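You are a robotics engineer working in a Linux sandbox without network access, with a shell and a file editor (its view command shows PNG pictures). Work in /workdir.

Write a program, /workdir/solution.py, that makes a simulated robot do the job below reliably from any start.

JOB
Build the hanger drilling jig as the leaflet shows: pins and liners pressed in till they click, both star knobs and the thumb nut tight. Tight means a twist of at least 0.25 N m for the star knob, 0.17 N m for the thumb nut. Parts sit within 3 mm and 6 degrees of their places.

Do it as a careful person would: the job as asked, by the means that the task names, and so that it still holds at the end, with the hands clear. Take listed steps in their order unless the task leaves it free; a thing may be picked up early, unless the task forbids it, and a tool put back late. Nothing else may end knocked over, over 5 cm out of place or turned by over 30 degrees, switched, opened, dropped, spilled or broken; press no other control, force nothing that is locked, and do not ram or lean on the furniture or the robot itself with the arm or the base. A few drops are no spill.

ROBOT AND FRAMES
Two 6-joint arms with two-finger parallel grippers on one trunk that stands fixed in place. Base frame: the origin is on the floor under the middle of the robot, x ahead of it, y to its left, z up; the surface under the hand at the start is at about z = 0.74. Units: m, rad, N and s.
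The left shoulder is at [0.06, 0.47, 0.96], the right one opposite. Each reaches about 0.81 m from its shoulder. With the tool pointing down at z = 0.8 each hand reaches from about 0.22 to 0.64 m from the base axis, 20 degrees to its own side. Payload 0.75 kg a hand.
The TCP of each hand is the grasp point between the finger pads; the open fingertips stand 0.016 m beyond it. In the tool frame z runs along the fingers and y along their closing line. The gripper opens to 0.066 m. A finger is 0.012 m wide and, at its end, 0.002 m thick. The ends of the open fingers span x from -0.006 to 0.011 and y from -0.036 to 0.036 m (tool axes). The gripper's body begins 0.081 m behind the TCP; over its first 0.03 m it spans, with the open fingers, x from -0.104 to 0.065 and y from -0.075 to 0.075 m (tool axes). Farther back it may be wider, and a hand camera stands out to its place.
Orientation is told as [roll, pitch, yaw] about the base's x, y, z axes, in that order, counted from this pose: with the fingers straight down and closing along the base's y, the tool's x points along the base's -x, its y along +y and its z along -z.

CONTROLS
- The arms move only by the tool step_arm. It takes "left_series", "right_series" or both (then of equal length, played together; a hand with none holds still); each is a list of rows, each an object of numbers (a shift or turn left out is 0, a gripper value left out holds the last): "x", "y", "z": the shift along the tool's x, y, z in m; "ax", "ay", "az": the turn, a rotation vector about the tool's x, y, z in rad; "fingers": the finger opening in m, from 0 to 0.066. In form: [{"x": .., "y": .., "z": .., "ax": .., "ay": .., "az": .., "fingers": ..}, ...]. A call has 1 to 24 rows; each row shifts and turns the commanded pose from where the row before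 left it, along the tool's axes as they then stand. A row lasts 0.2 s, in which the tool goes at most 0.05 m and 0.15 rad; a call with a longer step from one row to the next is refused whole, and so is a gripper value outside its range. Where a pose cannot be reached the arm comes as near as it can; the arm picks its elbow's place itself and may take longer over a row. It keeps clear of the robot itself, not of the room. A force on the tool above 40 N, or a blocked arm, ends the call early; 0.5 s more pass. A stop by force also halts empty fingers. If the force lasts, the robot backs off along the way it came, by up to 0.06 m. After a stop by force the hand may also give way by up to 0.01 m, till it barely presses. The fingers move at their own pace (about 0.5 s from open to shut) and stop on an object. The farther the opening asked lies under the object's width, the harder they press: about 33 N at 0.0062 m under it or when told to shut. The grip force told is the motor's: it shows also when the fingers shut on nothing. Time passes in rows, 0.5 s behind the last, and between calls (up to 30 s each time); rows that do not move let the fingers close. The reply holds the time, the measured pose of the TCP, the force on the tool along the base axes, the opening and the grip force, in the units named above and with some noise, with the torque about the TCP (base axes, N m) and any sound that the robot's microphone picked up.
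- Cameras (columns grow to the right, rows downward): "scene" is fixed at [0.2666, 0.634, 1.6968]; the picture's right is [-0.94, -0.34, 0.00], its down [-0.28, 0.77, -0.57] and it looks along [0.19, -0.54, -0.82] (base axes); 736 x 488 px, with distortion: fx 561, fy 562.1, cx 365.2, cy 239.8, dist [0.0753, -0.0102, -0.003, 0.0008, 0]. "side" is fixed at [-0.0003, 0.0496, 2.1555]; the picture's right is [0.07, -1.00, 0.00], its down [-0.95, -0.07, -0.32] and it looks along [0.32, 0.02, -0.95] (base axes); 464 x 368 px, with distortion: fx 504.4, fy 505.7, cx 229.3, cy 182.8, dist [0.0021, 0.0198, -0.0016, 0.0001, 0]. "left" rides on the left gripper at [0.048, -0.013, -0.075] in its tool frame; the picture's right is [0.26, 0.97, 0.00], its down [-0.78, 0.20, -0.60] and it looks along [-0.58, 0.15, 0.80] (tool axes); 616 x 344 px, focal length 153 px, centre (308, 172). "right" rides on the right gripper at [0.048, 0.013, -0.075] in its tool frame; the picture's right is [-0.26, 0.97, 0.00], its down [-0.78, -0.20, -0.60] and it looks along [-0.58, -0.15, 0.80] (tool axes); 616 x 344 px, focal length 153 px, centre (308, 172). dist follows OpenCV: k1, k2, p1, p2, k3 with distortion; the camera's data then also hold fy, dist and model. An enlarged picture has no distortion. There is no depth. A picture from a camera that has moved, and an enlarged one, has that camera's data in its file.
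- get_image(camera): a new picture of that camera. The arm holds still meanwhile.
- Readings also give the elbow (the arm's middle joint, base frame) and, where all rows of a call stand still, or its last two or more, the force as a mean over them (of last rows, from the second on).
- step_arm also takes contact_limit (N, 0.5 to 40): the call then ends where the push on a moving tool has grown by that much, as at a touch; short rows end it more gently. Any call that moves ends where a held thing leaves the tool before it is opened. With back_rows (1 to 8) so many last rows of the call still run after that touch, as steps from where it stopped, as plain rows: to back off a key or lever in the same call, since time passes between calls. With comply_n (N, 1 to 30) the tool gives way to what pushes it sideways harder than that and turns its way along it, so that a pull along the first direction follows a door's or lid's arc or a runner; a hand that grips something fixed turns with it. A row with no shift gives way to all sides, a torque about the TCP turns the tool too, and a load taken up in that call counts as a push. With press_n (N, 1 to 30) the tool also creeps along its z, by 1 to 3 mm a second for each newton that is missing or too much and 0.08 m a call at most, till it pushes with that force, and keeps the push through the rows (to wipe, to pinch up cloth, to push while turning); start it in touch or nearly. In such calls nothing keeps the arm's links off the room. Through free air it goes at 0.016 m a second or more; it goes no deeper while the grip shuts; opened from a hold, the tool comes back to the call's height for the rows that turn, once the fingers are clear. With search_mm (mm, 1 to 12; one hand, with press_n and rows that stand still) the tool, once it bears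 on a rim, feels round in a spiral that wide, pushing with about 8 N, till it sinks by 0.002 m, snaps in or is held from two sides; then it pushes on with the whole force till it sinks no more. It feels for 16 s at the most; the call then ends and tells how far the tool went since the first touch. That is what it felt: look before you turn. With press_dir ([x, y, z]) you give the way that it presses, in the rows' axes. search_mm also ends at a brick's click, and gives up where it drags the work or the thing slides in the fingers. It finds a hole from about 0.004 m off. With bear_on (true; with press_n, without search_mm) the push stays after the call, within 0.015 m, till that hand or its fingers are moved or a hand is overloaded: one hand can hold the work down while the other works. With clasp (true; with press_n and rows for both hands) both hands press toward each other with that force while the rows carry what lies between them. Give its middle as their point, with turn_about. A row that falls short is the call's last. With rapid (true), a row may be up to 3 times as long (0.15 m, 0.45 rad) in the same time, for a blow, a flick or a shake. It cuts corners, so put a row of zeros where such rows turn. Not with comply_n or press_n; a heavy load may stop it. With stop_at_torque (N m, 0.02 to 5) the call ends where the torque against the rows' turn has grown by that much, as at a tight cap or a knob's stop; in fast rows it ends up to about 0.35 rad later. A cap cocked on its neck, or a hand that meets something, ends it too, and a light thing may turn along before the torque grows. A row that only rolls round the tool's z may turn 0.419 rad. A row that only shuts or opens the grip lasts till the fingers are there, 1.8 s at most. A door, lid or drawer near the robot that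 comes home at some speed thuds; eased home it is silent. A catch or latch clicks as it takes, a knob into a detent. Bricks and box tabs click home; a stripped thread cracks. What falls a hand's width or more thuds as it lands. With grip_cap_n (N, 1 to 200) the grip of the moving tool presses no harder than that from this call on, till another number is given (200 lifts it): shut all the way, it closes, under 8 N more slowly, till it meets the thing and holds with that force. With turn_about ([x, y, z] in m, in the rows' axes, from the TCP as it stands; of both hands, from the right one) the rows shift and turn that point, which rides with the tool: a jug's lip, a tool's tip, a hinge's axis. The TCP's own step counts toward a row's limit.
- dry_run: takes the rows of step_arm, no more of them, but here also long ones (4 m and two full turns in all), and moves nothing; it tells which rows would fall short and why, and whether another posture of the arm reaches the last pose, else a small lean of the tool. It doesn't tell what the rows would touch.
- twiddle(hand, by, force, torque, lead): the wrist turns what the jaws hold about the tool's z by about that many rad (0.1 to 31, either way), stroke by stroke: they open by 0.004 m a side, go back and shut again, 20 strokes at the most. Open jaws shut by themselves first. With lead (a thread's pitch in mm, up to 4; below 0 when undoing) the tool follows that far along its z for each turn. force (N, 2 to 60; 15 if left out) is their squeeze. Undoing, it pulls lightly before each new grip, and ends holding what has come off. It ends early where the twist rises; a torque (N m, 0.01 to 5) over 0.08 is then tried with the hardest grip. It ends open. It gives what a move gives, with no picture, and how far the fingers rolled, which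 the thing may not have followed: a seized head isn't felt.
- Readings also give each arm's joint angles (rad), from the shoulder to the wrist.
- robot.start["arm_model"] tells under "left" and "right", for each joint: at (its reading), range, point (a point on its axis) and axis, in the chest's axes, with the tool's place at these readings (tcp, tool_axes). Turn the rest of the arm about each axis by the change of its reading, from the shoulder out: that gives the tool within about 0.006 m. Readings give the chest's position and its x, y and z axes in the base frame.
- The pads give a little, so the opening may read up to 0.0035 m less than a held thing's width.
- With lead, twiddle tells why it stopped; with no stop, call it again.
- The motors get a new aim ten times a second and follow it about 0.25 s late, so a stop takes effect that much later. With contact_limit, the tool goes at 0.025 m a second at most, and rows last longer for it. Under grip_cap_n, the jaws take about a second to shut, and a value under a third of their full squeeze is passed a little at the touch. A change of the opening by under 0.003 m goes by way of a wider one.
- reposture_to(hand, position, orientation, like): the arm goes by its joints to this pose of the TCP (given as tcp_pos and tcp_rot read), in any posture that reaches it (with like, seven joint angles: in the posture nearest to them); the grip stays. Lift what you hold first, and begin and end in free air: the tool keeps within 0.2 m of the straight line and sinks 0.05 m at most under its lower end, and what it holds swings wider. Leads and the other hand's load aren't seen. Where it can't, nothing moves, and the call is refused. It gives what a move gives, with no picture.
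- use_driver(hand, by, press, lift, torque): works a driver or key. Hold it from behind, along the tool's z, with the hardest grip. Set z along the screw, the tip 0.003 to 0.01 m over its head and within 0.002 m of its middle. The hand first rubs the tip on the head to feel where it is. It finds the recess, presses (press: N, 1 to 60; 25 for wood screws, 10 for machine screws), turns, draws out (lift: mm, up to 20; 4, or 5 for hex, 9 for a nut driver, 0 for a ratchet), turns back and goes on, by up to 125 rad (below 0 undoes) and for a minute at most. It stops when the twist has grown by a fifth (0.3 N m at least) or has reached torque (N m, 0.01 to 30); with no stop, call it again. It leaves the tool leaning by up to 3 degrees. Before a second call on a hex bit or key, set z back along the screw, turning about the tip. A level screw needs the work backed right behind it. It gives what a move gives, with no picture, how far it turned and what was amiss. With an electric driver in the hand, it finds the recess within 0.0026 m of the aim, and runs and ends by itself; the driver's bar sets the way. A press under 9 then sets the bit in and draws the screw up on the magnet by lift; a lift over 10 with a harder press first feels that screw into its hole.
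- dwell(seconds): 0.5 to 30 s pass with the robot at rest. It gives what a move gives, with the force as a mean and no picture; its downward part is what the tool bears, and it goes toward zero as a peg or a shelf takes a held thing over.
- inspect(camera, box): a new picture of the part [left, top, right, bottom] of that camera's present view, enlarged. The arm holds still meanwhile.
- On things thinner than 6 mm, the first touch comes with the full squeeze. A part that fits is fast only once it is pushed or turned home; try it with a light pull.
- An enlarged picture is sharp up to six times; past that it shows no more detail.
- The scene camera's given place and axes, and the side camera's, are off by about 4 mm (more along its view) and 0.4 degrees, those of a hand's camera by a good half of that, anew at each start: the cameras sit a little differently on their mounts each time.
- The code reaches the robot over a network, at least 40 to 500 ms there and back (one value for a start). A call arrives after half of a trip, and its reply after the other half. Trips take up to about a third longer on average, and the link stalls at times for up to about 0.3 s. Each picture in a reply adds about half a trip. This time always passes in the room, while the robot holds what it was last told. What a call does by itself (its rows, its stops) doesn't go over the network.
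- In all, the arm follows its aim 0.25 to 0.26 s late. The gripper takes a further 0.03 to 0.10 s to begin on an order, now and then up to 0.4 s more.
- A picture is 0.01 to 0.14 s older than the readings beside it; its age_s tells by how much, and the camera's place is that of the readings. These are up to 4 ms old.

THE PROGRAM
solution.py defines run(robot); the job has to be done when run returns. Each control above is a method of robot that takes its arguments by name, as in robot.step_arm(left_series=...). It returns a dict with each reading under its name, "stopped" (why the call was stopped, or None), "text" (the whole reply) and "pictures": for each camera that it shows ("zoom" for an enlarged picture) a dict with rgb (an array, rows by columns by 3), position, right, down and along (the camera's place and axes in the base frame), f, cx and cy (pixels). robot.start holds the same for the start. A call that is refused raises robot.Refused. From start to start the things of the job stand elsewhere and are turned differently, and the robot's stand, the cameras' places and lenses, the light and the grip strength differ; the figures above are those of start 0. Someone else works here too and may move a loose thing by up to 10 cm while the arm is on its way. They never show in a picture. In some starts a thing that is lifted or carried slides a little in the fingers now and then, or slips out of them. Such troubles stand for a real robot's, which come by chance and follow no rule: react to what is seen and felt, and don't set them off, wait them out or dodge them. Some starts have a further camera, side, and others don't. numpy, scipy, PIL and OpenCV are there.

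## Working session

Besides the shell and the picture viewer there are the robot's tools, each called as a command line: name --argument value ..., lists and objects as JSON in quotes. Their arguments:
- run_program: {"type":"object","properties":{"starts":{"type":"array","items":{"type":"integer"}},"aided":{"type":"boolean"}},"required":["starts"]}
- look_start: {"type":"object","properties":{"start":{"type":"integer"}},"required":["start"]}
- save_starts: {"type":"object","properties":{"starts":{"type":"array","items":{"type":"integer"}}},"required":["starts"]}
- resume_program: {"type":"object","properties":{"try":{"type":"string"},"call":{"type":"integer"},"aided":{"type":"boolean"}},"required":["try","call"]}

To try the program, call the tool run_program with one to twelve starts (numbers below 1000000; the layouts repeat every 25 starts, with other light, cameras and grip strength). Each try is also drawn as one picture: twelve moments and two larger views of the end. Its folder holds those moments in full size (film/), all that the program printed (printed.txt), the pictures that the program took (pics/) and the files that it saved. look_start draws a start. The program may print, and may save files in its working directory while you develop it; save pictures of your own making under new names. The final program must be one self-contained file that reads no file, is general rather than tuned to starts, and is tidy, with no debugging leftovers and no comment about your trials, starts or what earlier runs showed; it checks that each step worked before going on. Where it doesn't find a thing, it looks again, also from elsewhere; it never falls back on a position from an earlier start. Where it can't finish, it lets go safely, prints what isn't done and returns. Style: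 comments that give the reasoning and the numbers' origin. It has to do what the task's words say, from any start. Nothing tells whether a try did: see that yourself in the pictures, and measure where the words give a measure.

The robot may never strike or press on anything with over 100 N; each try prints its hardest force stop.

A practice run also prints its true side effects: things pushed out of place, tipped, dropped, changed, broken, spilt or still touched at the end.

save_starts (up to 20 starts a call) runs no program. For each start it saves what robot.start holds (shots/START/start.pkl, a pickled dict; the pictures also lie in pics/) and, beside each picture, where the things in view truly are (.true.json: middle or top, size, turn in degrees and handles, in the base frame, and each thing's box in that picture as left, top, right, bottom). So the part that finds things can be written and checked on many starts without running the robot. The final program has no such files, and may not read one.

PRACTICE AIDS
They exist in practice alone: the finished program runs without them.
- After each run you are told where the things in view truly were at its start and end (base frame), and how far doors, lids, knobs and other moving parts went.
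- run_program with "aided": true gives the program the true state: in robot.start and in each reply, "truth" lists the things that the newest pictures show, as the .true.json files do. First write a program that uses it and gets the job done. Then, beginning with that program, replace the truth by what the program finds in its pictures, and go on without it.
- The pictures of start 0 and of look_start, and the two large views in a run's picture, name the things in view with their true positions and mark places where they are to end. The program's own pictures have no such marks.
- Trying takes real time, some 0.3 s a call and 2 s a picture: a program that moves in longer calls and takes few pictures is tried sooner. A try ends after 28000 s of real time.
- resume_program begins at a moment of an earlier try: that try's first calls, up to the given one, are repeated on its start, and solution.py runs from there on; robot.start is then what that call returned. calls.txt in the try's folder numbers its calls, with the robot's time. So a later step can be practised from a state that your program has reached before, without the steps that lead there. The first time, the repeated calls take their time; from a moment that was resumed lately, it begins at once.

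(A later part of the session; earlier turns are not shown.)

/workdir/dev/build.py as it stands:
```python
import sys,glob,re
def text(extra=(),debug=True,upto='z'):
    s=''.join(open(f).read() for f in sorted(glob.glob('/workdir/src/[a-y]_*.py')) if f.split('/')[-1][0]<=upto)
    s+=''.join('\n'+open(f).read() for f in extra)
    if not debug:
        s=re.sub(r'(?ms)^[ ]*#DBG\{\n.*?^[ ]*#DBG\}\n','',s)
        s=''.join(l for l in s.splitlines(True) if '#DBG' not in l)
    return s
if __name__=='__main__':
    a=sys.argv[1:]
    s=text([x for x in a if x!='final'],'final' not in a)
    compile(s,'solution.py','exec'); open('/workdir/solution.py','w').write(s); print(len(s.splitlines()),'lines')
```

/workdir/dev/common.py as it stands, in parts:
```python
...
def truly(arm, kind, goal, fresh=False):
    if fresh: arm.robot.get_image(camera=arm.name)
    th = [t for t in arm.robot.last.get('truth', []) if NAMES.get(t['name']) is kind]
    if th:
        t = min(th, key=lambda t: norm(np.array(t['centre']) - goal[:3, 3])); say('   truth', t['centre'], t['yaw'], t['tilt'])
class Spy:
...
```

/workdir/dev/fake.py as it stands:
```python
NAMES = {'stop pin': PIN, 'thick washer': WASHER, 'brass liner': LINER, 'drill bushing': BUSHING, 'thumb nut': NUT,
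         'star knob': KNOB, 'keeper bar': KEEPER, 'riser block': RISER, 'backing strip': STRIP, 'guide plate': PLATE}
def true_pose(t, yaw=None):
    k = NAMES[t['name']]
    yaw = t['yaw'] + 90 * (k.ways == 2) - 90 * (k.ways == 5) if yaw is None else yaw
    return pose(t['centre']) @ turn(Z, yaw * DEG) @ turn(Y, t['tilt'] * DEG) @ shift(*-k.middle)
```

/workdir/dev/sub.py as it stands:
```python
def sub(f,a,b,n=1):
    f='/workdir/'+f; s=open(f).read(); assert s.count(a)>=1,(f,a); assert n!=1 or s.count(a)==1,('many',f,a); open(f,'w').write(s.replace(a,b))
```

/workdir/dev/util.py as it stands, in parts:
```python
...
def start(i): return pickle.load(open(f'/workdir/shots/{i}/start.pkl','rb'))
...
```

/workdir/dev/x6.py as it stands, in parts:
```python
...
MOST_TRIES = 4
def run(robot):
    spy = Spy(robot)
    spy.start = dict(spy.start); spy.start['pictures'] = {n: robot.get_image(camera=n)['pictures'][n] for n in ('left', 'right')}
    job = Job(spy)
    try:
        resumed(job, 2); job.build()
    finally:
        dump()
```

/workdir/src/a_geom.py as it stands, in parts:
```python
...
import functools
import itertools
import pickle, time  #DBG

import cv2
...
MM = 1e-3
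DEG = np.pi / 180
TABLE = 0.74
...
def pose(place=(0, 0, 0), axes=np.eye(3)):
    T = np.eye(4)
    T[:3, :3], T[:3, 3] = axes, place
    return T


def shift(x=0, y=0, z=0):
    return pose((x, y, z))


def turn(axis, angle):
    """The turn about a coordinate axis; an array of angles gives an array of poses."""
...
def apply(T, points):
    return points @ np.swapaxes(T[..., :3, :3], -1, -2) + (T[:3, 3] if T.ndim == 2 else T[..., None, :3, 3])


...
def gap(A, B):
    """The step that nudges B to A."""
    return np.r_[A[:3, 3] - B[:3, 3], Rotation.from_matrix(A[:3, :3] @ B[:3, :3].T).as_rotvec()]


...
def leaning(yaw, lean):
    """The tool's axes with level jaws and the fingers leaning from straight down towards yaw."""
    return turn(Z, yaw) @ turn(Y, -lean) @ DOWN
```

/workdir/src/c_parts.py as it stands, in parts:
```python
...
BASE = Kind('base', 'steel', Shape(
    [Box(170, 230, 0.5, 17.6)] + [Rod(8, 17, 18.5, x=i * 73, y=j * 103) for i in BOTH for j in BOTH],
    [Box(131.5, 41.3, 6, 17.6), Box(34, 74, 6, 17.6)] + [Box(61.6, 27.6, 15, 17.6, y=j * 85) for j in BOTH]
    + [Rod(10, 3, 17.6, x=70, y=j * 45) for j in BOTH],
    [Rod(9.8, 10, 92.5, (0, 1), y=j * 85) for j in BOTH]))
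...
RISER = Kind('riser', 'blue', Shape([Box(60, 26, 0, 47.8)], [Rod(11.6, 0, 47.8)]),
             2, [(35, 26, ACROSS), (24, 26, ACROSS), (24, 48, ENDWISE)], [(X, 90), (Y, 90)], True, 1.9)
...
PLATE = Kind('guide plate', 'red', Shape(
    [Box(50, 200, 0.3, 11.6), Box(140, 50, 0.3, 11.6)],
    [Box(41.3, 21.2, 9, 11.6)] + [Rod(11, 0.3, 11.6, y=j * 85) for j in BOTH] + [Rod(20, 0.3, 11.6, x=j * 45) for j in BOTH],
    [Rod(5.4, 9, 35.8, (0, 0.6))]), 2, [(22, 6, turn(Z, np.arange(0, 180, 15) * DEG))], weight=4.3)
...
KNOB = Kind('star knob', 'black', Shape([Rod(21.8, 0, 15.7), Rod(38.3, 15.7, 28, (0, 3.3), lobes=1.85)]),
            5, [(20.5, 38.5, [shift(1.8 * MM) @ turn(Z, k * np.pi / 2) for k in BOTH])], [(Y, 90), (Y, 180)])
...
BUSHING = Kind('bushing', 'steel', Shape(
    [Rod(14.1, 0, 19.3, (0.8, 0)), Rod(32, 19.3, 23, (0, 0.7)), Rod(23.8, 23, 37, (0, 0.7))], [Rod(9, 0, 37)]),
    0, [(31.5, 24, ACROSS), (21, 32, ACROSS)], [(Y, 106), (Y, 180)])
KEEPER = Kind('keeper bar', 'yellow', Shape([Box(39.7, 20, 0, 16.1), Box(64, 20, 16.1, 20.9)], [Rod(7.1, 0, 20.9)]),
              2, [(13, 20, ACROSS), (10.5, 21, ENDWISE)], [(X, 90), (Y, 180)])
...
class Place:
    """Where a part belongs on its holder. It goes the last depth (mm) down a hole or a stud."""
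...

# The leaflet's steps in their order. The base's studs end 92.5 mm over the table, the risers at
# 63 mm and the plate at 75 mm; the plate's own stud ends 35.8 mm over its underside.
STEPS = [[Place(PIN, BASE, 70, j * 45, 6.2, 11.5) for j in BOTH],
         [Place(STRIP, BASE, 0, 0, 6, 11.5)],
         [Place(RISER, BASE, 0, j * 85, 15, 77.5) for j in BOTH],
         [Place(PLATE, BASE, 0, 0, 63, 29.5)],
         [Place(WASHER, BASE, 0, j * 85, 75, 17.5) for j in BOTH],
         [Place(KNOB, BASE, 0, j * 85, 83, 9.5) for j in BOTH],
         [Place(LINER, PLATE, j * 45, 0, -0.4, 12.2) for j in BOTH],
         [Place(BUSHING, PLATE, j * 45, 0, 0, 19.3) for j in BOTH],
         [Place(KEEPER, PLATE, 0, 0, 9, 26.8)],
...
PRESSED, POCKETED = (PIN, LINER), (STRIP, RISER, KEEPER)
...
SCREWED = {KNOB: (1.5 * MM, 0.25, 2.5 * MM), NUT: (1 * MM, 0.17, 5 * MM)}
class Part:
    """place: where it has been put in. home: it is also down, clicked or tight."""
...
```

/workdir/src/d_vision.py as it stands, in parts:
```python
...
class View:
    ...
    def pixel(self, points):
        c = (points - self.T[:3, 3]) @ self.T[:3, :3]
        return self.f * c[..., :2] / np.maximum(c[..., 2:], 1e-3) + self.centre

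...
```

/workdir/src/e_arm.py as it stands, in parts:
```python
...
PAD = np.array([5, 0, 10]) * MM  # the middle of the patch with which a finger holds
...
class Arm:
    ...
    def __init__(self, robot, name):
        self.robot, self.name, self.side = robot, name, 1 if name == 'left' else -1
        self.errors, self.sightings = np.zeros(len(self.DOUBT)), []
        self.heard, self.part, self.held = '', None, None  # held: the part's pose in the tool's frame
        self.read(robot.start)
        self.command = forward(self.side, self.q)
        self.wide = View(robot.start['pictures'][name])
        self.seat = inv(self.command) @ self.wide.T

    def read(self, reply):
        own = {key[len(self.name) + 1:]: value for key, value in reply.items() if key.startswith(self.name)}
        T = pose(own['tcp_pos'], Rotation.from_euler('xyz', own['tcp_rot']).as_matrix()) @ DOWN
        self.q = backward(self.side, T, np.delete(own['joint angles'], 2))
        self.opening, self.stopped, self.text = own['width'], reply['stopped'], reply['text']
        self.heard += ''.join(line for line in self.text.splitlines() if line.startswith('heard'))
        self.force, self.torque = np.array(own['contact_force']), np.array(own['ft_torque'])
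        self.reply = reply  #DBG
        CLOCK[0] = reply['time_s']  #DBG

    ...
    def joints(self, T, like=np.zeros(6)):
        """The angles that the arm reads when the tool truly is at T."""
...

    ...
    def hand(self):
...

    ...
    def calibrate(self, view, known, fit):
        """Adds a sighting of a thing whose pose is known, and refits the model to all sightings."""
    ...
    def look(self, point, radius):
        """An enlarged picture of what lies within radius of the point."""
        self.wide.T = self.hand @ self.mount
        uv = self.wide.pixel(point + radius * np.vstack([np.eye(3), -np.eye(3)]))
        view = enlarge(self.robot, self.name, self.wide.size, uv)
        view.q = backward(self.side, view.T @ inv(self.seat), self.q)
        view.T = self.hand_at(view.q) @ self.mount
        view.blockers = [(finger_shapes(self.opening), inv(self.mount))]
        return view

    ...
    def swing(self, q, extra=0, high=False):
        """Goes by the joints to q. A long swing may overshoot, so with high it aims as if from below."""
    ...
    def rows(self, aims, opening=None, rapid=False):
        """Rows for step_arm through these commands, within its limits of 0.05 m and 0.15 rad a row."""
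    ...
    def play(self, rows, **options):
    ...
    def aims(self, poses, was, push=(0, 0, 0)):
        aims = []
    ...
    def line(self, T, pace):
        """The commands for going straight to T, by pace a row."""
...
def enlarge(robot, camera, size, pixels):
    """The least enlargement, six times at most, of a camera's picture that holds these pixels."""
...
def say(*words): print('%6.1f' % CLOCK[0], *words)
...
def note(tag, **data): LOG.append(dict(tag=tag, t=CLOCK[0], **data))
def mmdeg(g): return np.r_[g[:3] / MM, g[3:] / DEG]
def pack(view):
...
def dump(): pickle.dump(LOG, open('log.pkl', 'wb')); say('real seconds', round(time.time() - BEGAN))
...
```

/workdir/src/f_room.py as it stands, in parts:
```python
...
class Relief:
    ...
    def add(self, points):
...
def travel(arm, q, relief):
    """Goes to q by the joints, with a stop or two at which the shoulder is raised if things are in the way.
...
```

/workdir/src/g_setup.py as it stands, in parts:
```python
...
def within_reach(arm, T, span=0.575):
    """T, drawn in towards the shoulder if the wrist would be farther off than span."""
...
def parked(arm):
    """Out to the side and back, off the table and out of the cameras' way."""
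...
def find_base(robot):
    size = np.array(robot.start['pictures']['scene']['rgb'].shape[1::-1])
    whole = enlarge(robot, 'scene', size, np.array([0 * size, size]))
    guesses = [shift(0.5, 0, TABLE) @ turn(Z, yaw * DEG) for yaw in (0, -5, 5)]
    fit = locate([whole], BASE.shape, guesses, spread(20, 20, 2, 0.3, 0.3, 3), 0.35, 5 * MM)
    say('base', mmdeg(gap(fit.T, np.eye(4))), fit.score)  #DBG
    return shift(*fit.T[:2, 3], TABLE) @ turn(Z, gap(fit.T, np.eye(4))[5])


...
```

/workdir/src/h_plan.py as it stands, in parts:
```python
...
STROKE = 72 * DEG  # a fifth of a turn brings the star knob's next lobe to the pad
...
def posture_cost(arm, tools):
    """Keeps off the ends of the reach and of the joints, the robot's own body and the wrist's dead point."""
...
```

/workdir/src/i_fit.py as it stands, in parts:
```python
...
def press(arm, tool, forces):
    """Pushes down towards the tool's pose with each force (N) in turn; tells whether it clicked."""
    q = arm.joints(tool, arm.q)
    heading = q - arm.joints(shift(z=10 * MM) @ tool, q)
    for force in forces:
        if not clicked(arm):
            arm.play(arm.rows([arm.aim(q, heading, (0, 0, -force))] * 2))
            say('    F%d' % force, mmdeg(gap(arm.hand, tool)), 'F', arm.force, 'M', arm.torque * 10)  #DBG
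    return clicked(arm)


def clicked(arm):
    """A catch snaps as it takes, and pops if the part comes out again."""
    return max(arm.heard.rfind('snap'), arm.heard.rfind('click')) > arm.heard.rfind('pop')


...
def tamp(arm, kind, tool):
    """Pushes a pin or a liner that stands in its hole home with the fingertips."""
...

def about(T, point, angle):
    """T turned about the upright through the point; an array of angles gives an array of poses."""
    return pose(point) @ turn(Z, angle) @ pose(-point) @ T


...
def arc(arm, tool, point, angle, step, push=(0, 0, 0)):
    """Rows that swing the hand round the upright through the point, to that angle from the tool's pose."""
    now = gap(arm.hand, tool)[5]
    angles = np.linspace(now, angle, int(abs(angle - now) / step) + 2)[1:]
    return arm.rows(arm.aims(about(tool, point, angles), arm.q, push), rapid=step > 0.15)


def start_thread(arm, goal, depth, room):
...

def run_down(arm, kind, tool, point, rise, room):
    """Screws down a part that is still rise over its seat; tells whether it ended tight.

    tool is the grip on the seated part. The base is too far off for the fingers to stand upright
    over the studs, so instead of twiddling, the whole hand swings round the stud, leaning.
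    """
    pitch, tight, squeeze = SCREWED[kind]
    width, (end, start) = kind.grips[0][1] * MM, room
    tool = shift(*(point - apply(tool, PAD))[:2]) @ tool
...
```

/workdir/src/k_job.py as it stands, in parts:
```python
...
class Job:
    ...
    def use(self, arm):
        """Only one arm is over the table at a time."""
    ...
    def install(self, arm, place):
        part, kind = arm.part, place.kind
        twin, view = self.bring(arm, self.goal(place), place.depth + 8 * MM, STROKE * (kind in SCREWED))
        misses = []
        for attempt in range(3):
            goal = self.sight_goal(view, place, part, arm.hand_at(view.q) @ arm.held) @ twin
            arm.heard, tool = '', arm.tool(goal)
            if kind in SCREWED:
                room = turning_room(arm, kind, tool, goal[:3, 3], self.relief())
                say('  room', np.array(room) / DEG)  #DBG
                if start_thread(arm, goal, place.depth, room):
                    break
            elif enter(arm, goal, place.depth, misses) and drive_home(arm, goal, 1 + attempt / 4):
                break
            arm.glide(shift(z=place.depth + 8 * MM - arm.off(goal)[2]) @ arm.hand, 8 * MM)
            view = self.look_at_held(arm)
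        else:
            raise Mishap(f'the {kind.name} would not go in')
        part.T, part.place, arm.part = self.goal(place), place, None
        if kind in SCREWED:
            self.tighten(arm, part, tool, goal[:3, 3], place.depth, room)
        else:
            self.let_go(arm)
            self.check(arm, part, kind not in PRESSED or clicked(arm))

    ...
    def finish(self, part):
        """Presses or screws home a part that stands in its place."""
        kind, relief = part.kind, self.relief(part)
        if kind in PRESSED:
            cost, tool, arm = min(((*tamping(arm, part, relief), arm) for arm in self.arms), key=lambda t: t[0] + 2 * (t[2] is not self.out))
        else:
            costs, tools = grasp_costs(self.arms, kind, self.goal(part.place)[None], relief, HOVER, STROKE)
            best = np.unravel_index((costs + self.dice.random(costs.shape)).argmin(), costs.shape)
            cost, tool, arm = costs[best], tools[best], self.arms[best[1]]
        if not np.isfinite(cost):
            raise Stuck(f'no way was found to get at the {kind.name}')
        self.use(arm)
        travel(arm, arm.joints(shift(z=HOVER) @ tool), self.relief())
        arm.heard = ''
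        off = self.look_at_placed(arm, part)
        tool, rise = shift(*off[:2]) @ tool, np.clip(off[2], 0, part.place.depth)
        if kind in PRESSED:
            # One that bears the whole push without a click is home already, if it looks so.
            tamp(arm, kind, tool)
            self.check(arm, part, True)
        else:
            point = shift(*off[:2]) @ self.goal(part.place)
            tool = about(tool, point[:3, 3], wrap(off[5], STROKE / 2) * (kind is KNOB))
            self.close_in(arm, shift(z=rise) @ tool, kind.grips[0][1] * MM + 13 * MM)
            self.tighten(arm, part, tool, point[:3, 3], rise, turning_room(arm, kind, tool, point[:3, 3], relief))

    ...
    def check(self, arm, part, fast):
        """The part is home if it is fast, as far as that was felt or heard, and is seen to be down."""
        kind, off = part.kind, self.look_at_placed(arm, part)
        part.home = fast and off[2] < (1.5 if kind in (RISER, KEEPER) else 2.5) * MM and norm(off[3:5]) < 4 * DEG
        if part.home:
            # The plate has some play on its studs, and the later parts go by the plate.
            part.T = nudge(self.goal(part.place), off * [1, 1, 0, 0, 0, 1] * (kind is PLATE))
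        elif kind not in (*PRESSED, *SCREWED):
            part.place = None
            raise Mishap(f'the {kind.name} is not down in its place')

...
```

```bash
cd /workdir && python3 - <<'E'
import sys,re; sys.path.insert(0,'dev')
from sub import sub
s=open('src/i_fit.py').read()
s=s[:s.index('def run_down(')]+'''def twist(arm, tool, point, end, wanted):
    """Turns on by 4 degrees at a time and reads the twist at rest; gives the most that was read."""
    most = 0
    for angle in np.arange(gap(arm.hand, tool)[5], end - 10 * DEG, -4 * DEG)[1:9]:
        arm.play(arm.rows(arm.aims(about(tool, point, np.array([angle + 2 * DEG, angle])), arm.q)))
        most = max(most, arm.torque[2] - WRIST_FRICTION)
        say('    twist', mmdeg(gap(arm.hand, about(tool, point, angle))), 'M', arm.torque * 10, 'w %.1f' % (arm.opening / MM))  #DBG
        if most > wanted:
            break
    return most


def run_down(arm, kind, tool, point, rise, room):
    """Screws down a part that is still rise over its seat; tells whether it ended tight.

    tool is the grip on the seated part. The base is too far off for the fingers to stand upright
    over the studs, so instead of twiddling, the whole hand swings round the stud, leaning.
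    """
    pitch, tight, squeeze = SCREWED[kind]
    width, (end, start) = kind.grips[0][1] * MM, room
    tool = shift(*(point - apply(tool, PAD))[:2]) @ tool
    trim, angle = 0, gap(arm.hand, tool)[5]
    while rise > -3 * pitch:
        grip = shift(z=max(rise, 0) + trim) @ tool
        # Fast strokes would stop late, so they end well before the seat and grip lightly.
        fast = rise > pitch * (1 + min(start - end, 3 * STROKE) / (2 * np.pi))
        # Going back by whole tenths of a turn, the pads meet a lobe and a hollow of the star knob
        # again. Anywhere else their squeeze alone would twist it by up to 0.6 N m.
        begin = angle + min(start - angle + 5 * DEG, (3 if fast else 2) * STROKE + DEG) // (STROKE / 2) * STROKE / 2
        arm.play([{'fingers': width + 13 * MM}] + arc(arm, grip, point, begin, 0.4)
                 + [{'fingers': width - squeeze if fast else 0.0}], rapid=True)
        say('    back', mmdeg(gap(arm.hand, about(grip, point, begin))), 'F', arm.force, 'M', arm.torque * 10, 'w %.1f' % (arm.opening / MM), 'trim %.1f' % (trim / MM))  #DBG
        if abs(arm.opening - width) > 4 * MM:
            return False
        sunk = grip[2, 3] - arm.hand[2, 3]
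        arm.play(arc(arm, grip, point, end, 0.4 if fast else 0.12), rapid=bool(fast), stop_at_torque=tight)
        say('    fore', mmdeg(gap(arm.hand, about(grip, point, gap(arm.hand, tool)[5]))), 'F', arm.force, 'M', arm.torque * 10, 'w %.1f' % (arm.opening / MM), 'turned %d rise %.1f' % ((begin - gap(arm.hand, tool)[5]) / DEG, rise / MM))  #DBG
        trim = np.clip((trim + sunk) / 2, -4 * MM, 6 * MM)
        if arm.stopped and fast and kind is KNOB:
            return False
        # A stop also comes of a push from the side, and the hand falls back after it: the twist has to be measured.
        if arm.stopped or not fast and arm.torque[2] > WRIST_FRICTION + tight / 2:
            if fast:
                arm.grip(0)
            most = twist(arm, grip, point, end, 1.6 * tight)
            truly(arm, kind, tool, 1)  #DBG
            if most > 1.2 * tight:
                return True
        angle = gap(arm.hand, tool)[5]
        rise -= pitch * max(begin - angle, STROKE / 4) / (2 * np.pi)
    return False
'''
open('src/i_fit.py','w').write(s)
sub('src/i_fit.py','''    now = gap(arm.hand, tool)[5]
    angles = np.linspace(now, angle, int(abs(angle - now) / step) + 2)[1:]
''','''    now = gap(arm.hand, tool)[5]
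    # The last rows are shorter, or the arm would overshoot upwards by a centimetre.
    shares = np.cumsum([1] * int(abs(angle - now) / step) + [0.65, 0.35])
    angles = now + (angle - now) * shares / shares[-1]
''')
sub('src/i_fit.py','def about(T, point','WRIST_FRICTION = 0.16  # N m; turning a free part reads 0.08 to 0.2\n\n\ndef about(T, point')
sub('src/i_fit.py','''        if not clicked(arm):
            arm.play''','''        if not arm.clicked:
            arm.play''')
sub('src/i_fit.py','''    return clicked(arm)


def clicked(arm):
    """A catch snaps as it takes, and pops if the part comes out again."""
    return max(arm.heard.rfind('snap'), arm.heard.rfind('click')) > arm.heard.rfind('pop')
''','')
sub('src/i_fit.py','in turn; tells whether it clicked."""','in turn, till the part clicks."""')
sub('src/e_arm.py',"""        self.heard += ''.join(line for line in self.text.splitlines() if line.startswith('heard'))
""","""        # A catch snaps as it takes, and pops if the part comes out again.
        for sound in re.findall('snap|click|pop', ''.join(re.findall('(?m)^heard.*', self.text))):
            self.clicked = sound != 'pop'
""")
sub('src/e_arm.py',"self.heard, self.part, self.held = '', None, None","self.clicked, self.part, self.held = False, None, None")
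sub('src/a_geom.py',"import itertools\n","import itertools\nimport re\n")
sub('src/k_job.py',"            arm.heard, tool = '', arm.tool(goal)\n","            tool = arm.tool(goal)\n")
sub('src/k_job.py',"        misses = []\n","        misses = []\n        for each in self.arms:\n            each.clicked = False\n")
sub('src/k_job.py',"kind not in PRESSED or clicked(arm))","kind not in PRESSED or arm.clicked)")
sub('src/k_job.py',"        arm.heard = ''\n","")
sub('src/k_job.py','''            # One that bears the whole push without a click is home already, if it looks so.
            tamp(arm, kind, tool)
            self.check(arm, part, True)
''','''            tamp(arm, kind, tool)
            part.mishaps += 1
            # One that bears the whole push again and again without a click is home already, if it looks so.
            self.check(arm, part, any(each.clicked for each in self.arms) or part.mishaps > 3)
''')
sub('src/c_parts.py','''# The leaflet's steps in their order. The base's studs end 92.5 mm over the table, the risers at
# 63 mm and the plate at 75 mm; the plate's own stud ends 35.8 mm over its underside.''','''# The leaflet's steps in their order. The base's studs end 93.5 mm over the table, the risers at
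# 64 mm and the plate at 76 mm; the plate's own stud ends 35.8 mm over its underside.''')
sub('src/c_parts.py',"j * 85, 15, 77.5)","j * 85, 15, 78.5)")
sub('src/c_parts.py',"0, 0, 63, 29.5)","0, 0, 64, 29.5)")
sub('src/c_parts.py',"j * 85, 75, 17.5)","j * 85, 76, 17.5)")
sub('src/c_parts.py',"j * 85, 83, 9.5)","j * 85, 84, 9.5)")
sub('src/c_parts.py',"Place(BUSHING, PLATE, j * 45, 0, 0, 19.3)","Place(BUSHING, PLATE, j * 45, 0, 0.8, 19.3)")
sub('src/k_job.py',"(1.5 if kind in (RISER, KEEPER) else 2.5) * MM","(1.7 if kind in (RISER, KEEPER) else 3) * MM")
# looking
sub('src/e_arm.py','''        uv = self.wide.pixel(point + radius * np.vstack([np.eye(3), -np.eye(3)]))
        view = enlarge(self.robot, self.name, self.wide.size, uv)
''','''        return self.view(self.wide.pixel(point + radius * np.vstack([np.eye(3), -np.eye(3)])))

    def view(self, pixels):
        view = enlarge(self.robot, self.name, self.wide.size, pixels)
''')
open('src/g_setup.py','a').write('''

# Where the left hand's camera stands to survey the table, and the point on it that it looks at.
# Each point of the table is seen from two sides at least.
STATIONS = [((0.47, 0.22, 1.08), (0.66, 0.22)), ((0.42, 0.20, 1.08), (0.49, 0.20)), ((0.31, 0.22, 1.08), (0.33, 0.22)),
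            ((0.24, 0.42, 1.05), (0.39, 0.36)), ((0.30, 0.45, 1.05), (0.61, 0.36))]
BAND = 145  # the fingers leave this many rows free at the top of a hand camera's picture


def survey_from(arm, eye, target, relief):
    """Two pictures side by side, with the target in the middle of the free band."""
    x, y, z = np.r_[target, TABLE] - eye
    tilt = np.arctan2(np.hypot(x, y), -z) + np.arctan2(arm.wide.centre[1] - BAND / 2, arm.wide.f)
    camera = pose(eye) @ leaning(np.arctan2(y, x), tilt) @ turn(Z, np.pi / 2)
    travel(arm, arm.joints(within_reach(arm, camera @ inv(arm.mount))), relief)
    return [arm.view(np.array([[left, 0], [left + 250, BAND]])) for left in (70, 296)]


def survey(arm, relief):
    mirror = np.array([1, arm.side, 1])
    return [view for eye, target in STATIONS for view in survey_from(arm, eye * mirror, target * mirror[:2], relief)]
''')
sub('src/g_setup.py',"    say('base', mmdeg","    note('base', view=pack(whole), T=fit.T)  #DBG\n    say('base', mmdeg")
open('dev/x10.py','w').write('''def run(robot):
    spy = Spy(robot); job = Job(spy); things = {}
    def keep():
        for t in spy.last.get('truth', []): things[(t['name'], tuple(t['centre']))] = t
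    try:
        for arm in job.arms: arm.swing(parked(arm))
        job.base = Part(BASE, find_base(spy)); job.fixed.add(job.base.skin); keep()
        for arm in job.arms:
            job.use(arm)
            cal = calibrate(arm, job.base.T, job.fixed)
            views = survey(arm, job.fixed)
            note('survey', arm=arm.name, errors=arm.errors, base=job.base.T, views=[pack(v) for v in views], cal=[pack(v) for v in cal])
        note('truth', things=list(things.values()), start=robot.start['truth'])
    finally:
        dump()
''')
E
cd dev && cat > t_st.py <<'E'
from h import *
class R: pass
r=R(); r.start=start(2)
for name in ('left','right'):
    arm=Arm(r,name); m=np.array([1,arm.side,1])
    for eye,target in STATIONS:
        eye=eye*m; target=target*m[:2]
        x, y, z = np.r_[target, TABLE] - eye
        tilt = np.arctan2(np.hypot(x, y), -z) + np.arctan2(arm.wide.centre[1] - BAND / 2, arm.wide.f)
        camera = pose(eye) @ leaning(np.arctan2(y, x), tilt) @ turn(Z, np.pi / 2)
        T=camera@inv(arm.mount); T2=within_reach(arm,T)
        arm.wide.T=camera
        print(name,T[:3,3],T2[:3,3]-T[:3,3],T[:3,2],arm.joints(T2),posture_cost(arm,T2[None]),arm.wide.pixel(np.r_[target,TABLE]))
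E
python3 t_st.py
```

```text
left [0.55 0.22 1.03] [0. 0. 0.] [ 0.43  0.   -0.9 ] [ 0.56  0.4   1.17 -0.25  1.2   0.35] [0.] [307.5  72.5]
left [0.48 0.2  1.01] [0. 0. 0.] [ 0.14  0.   -0.99] [ 0.6   0.41  1.16 -0.08  1.45  0.35] [0.] [307.5  72.5]
left [0.36 0.22 1.  ] [0. 0. 0.] [-0.01  0.   -1.  ] [0.7  0.12 1.61 0.   1.42 0.44] [0.] [307.5  72.5]
left [0.31 0.39 1.  ] [0. 0. 0.] [ 0.38 -0.15 -0.91] [ 0.27 -0.57  2.35  0.06  0.95 -0.39] [0.1] [307.5  72.5]
left [0.38 0.43 1.03] [0. 0. 0.] [ 0.65 -0.19 -0.74] [ 0.03 -0.51  2.34  0.29  0.61 -0.69] [0.07] [307.5  72.5]
right [ 0.55 -0.22  1.03] [0. 0. 0.] [ 0.43  0.   -0.9 ] [ 0.56  0.41  1.16 -0.24  1.2   0.34] [0.] [307.5  72.5]
right [ 0.48 -0.2   1.01] [0. 0. 0.] [ 0.14  0.   -0.99] [ 0.6   0.42  1.15 -0.08  1.46  0.35] [0.] [307.5  72.5]
right [ 0.36 -0.22  1.  ] [0. 0. 0.] [-0.01  0.   -1.  ] [0.69 0.12 1.61 0.01 1.42 0.44] [0.] [307.5  72.5]
right [ 0.31 -0.39  1.  ] [0. 0. 0.] [ 0.37  0.15 -0.92] [ 0.27 -0.57  2.34  0.06  0.96 -0.39] [0.08] [307.5  72.5]
right [ 0.38 -0.42  1.03] [0. 0. 0.] [ 0.65  0.19 -0.74] [ 0.04 -0.51  2.34  0.29  0.61 -0.68] [0.05] [307.5  72.5]
```

```bash
cd /workdir && python3 dev/build.py dev/fake.py dev/common.py dev/x10.py
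```

```text
1657 lines
```

run_program --starts '[103]' --aided true

```text
start 103: the program ran to its end; ended at 79 s after 66 calls; force stops 0; side effects: none; picture: runs/032_start103/film.png
truly, at the start (base frame, m): backing strip middle [0.423, 0.078, 0.746], turned -177.0 degrees; guide plate middle [0.539, 0.26, 0.758], turned -3.0 degrees; riser block middle [0.623, 0.151, 0.764], turned 90.0 degrees; thick washer middle [0.381, -0.278, 0.744], turned 145.0 degrees; drill bushing middle [0.393, -0.216, 0.758], turned -169.0 degrees; riser block middle [0.379, 0.234, 0.764], turned -94.0 degrees; thick washer middle [0.542, -0.382, 0.744], turned -96.0 degrees; drill bushing middle [0.586, 0.016, 0.764], turned -100.0 degrees; keeper bar middle [0.333, -0.009, 0.751], turned 29.0 degrees; stop pin middle [0.441, 0.077, 0.772], turned -39.0 degrees; star knob middle [0.553, -0.322, 0.754], turned 123.0 degrees; brass liner middle [0.315, -0.079, 0.75], turned -54.0 degrees; stop pin middle [0.459, -0.194, 0.76], turned -143.0 degrees; star knob middle [0.4, -0.121, 0.754], turned 9.0 degrees; brass liner middle [0.673, -0.312, 0.75], turned 160.0 degrees; thumb nut middle [0.426, -0.039, 0.749], turned 7.0 degrees
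truly, at the end (base frame, m): backing strip middle [0.423, 0.078, 0.746], turned -177.0 degrees; guide plate middle [0.539, 0.26, 0.758], turned -3.0 degrees; riser block middle [0.623, 0.151, 0.764], turned 90.0 degrees; thick washer middle [0.381, -0.278, 0.744], turned 145.0 degrees; drill bushing middle [0.393, -0.216, 0.758], turned -169.0 degrees; riser block middle [0.379, 0.234, 0.764], turned -94.0 degrees; thick washer middle [0.542, -0.382, 0.744], turned -96.0 degrees; drill bushing middle [0.586, 0.016, 0.764], turned -100.0 degrees; keeper bar middle [0.333, -0.009, 0.751], turned 29.0 degrees; stop pin middle [0.441, 0.077, 0.772], turned -39.0 degrees; star knob middle [0.553, -0.322, 0.754], turned 123.0 degrees; brass liner middle [0.315, -0.079, 0.75], turned -54.0 degrees; stop pin middle [0.459, -0.194, 0.76], turned -143.0 degrees; star knob middle [0.4, -0.121, 0.754], turned 9.0 degrees; brass liner middle [0.673, -0.312, 0.75], turned 160.0 degrees; thumb nut middle [0.426, -0.039, 0.749], turned 7.0 degrees
   4.6 base [571.6  35.3 736.5   0.5   0.1   0.3] 0.7698431243103119
   8.7 sight left [ -7.2 -26.2   9.4  -4.2   1.4   0.8] 0.84 1514
  12.5 sight left [-0.2  0.3 -0.5  0.3 -0.1  0.3] 0.83 1682
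  16.5 sight left [-3.4 -2.2 -0.3 -0.2 -0.  -0.1] 0.87 1527
  19.8 sight left [-1.7 -0.6  0.6  0.1  0.1 -0.1] 0.84 1247
  22.3 sight left [ 0.4 -0.7 -0.1 -0.2  0.2 -0.1] 0.83 1439
  24.9 sight left [ 0.1 -0.7 -0.6 -0.1  0.  -0.2] 0.79 1389
  26.9 sight left [-0.7  0.4  0.2  0.1  0.   0. ] 0.79 1458
  29.8 sight left [ 0.6 -0.6 -0.2 -0.4 -0.3 -0.1] 0.83 1514
  29.8 errors [ 11.5   6.8   4.6 -67.   20.7   7.3   3.    7.9   1.3   4.4  -5.8  -1.4  -2.6  -3.1   1.6  -0.3   0.2   0.4  -1.1  -1.1  -1. ] misfit 0.77
  45.8 sight right [ -4.8 -32.3  -6.1  -2.7   1.2   0.8] 0.82 1534
  49.8 sight right [1.  1.8 1.8 0.2 0.  0.4] 0.84 1668
  53.9 sight right [-0.6 -1.5 -1.4 -0.4  0.2  0. ] 0.84 1525
  57.2 sight right [ 0.1 -0.1  0.2 -0.   0.   0.1] 0.82 1241
  59.7 sight right [ 1.7  0.7  0.5  0.2 -0.2 -0.1] 0.83 1537
  62.3 sight right [-0.7  0.4  0.5  0.1 -0.   0. ] 0.82 1119
  64.3 sight right [-0.1  0.7  0.2  0.1 -0.1 -0. ] 0.83 1624
  67.3 sight right [ 0.1 -0.5 -1.1 -0.1 -0.  -0.2] 0.84 1599
  67.3 errors [ -2.9   4.5  -4.   17.8 -45.7  10.5  -6.4  13.9  -0.3   1.5  -1.6  -0.4  -0.1   0.4   1.2   3.4   0.3   0.    1.8   7.1   2.4] misfit 0.58
  78.1 real seconds 85
```

```bash
cd /workdir; ls; ls src dev; wc -l src/*.py; ls runs | tail -5
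```

```text
dev
pics
runs
shots
solution.py
src
start0
dev:
base0.py
build.py
common.py
dims.py
fake.py
h.py
head.py
kin.py
models.py
sub.py
t_st.py
t_washer.py
util.py
vis.py
x1.py
x10.py
x2.py
x3.py
x4.py
x5.py
x6.py
x7.py
x8.py
x9.py

src:
a_geom.py
b_shapes.py
c_parts.py
d_vision.py
e_arm.py
f_room.py
g_setup.py
h_plan.py
i_fit.py
k_job.py
   80 src/a_geom.py
  143 src/b_shapes.py
  110 src/c_parts.py
  161 src/d_vision.py
  284 src/e_arm.py
   88 src/f_room.py
   81 src/g_setup.py
  125 src/h_plan.py
  186 src/i_fit.py
  321 src/k_job.py
 1579 total
028_start2
029_start2
030_start2
031_start2
032_start103
```

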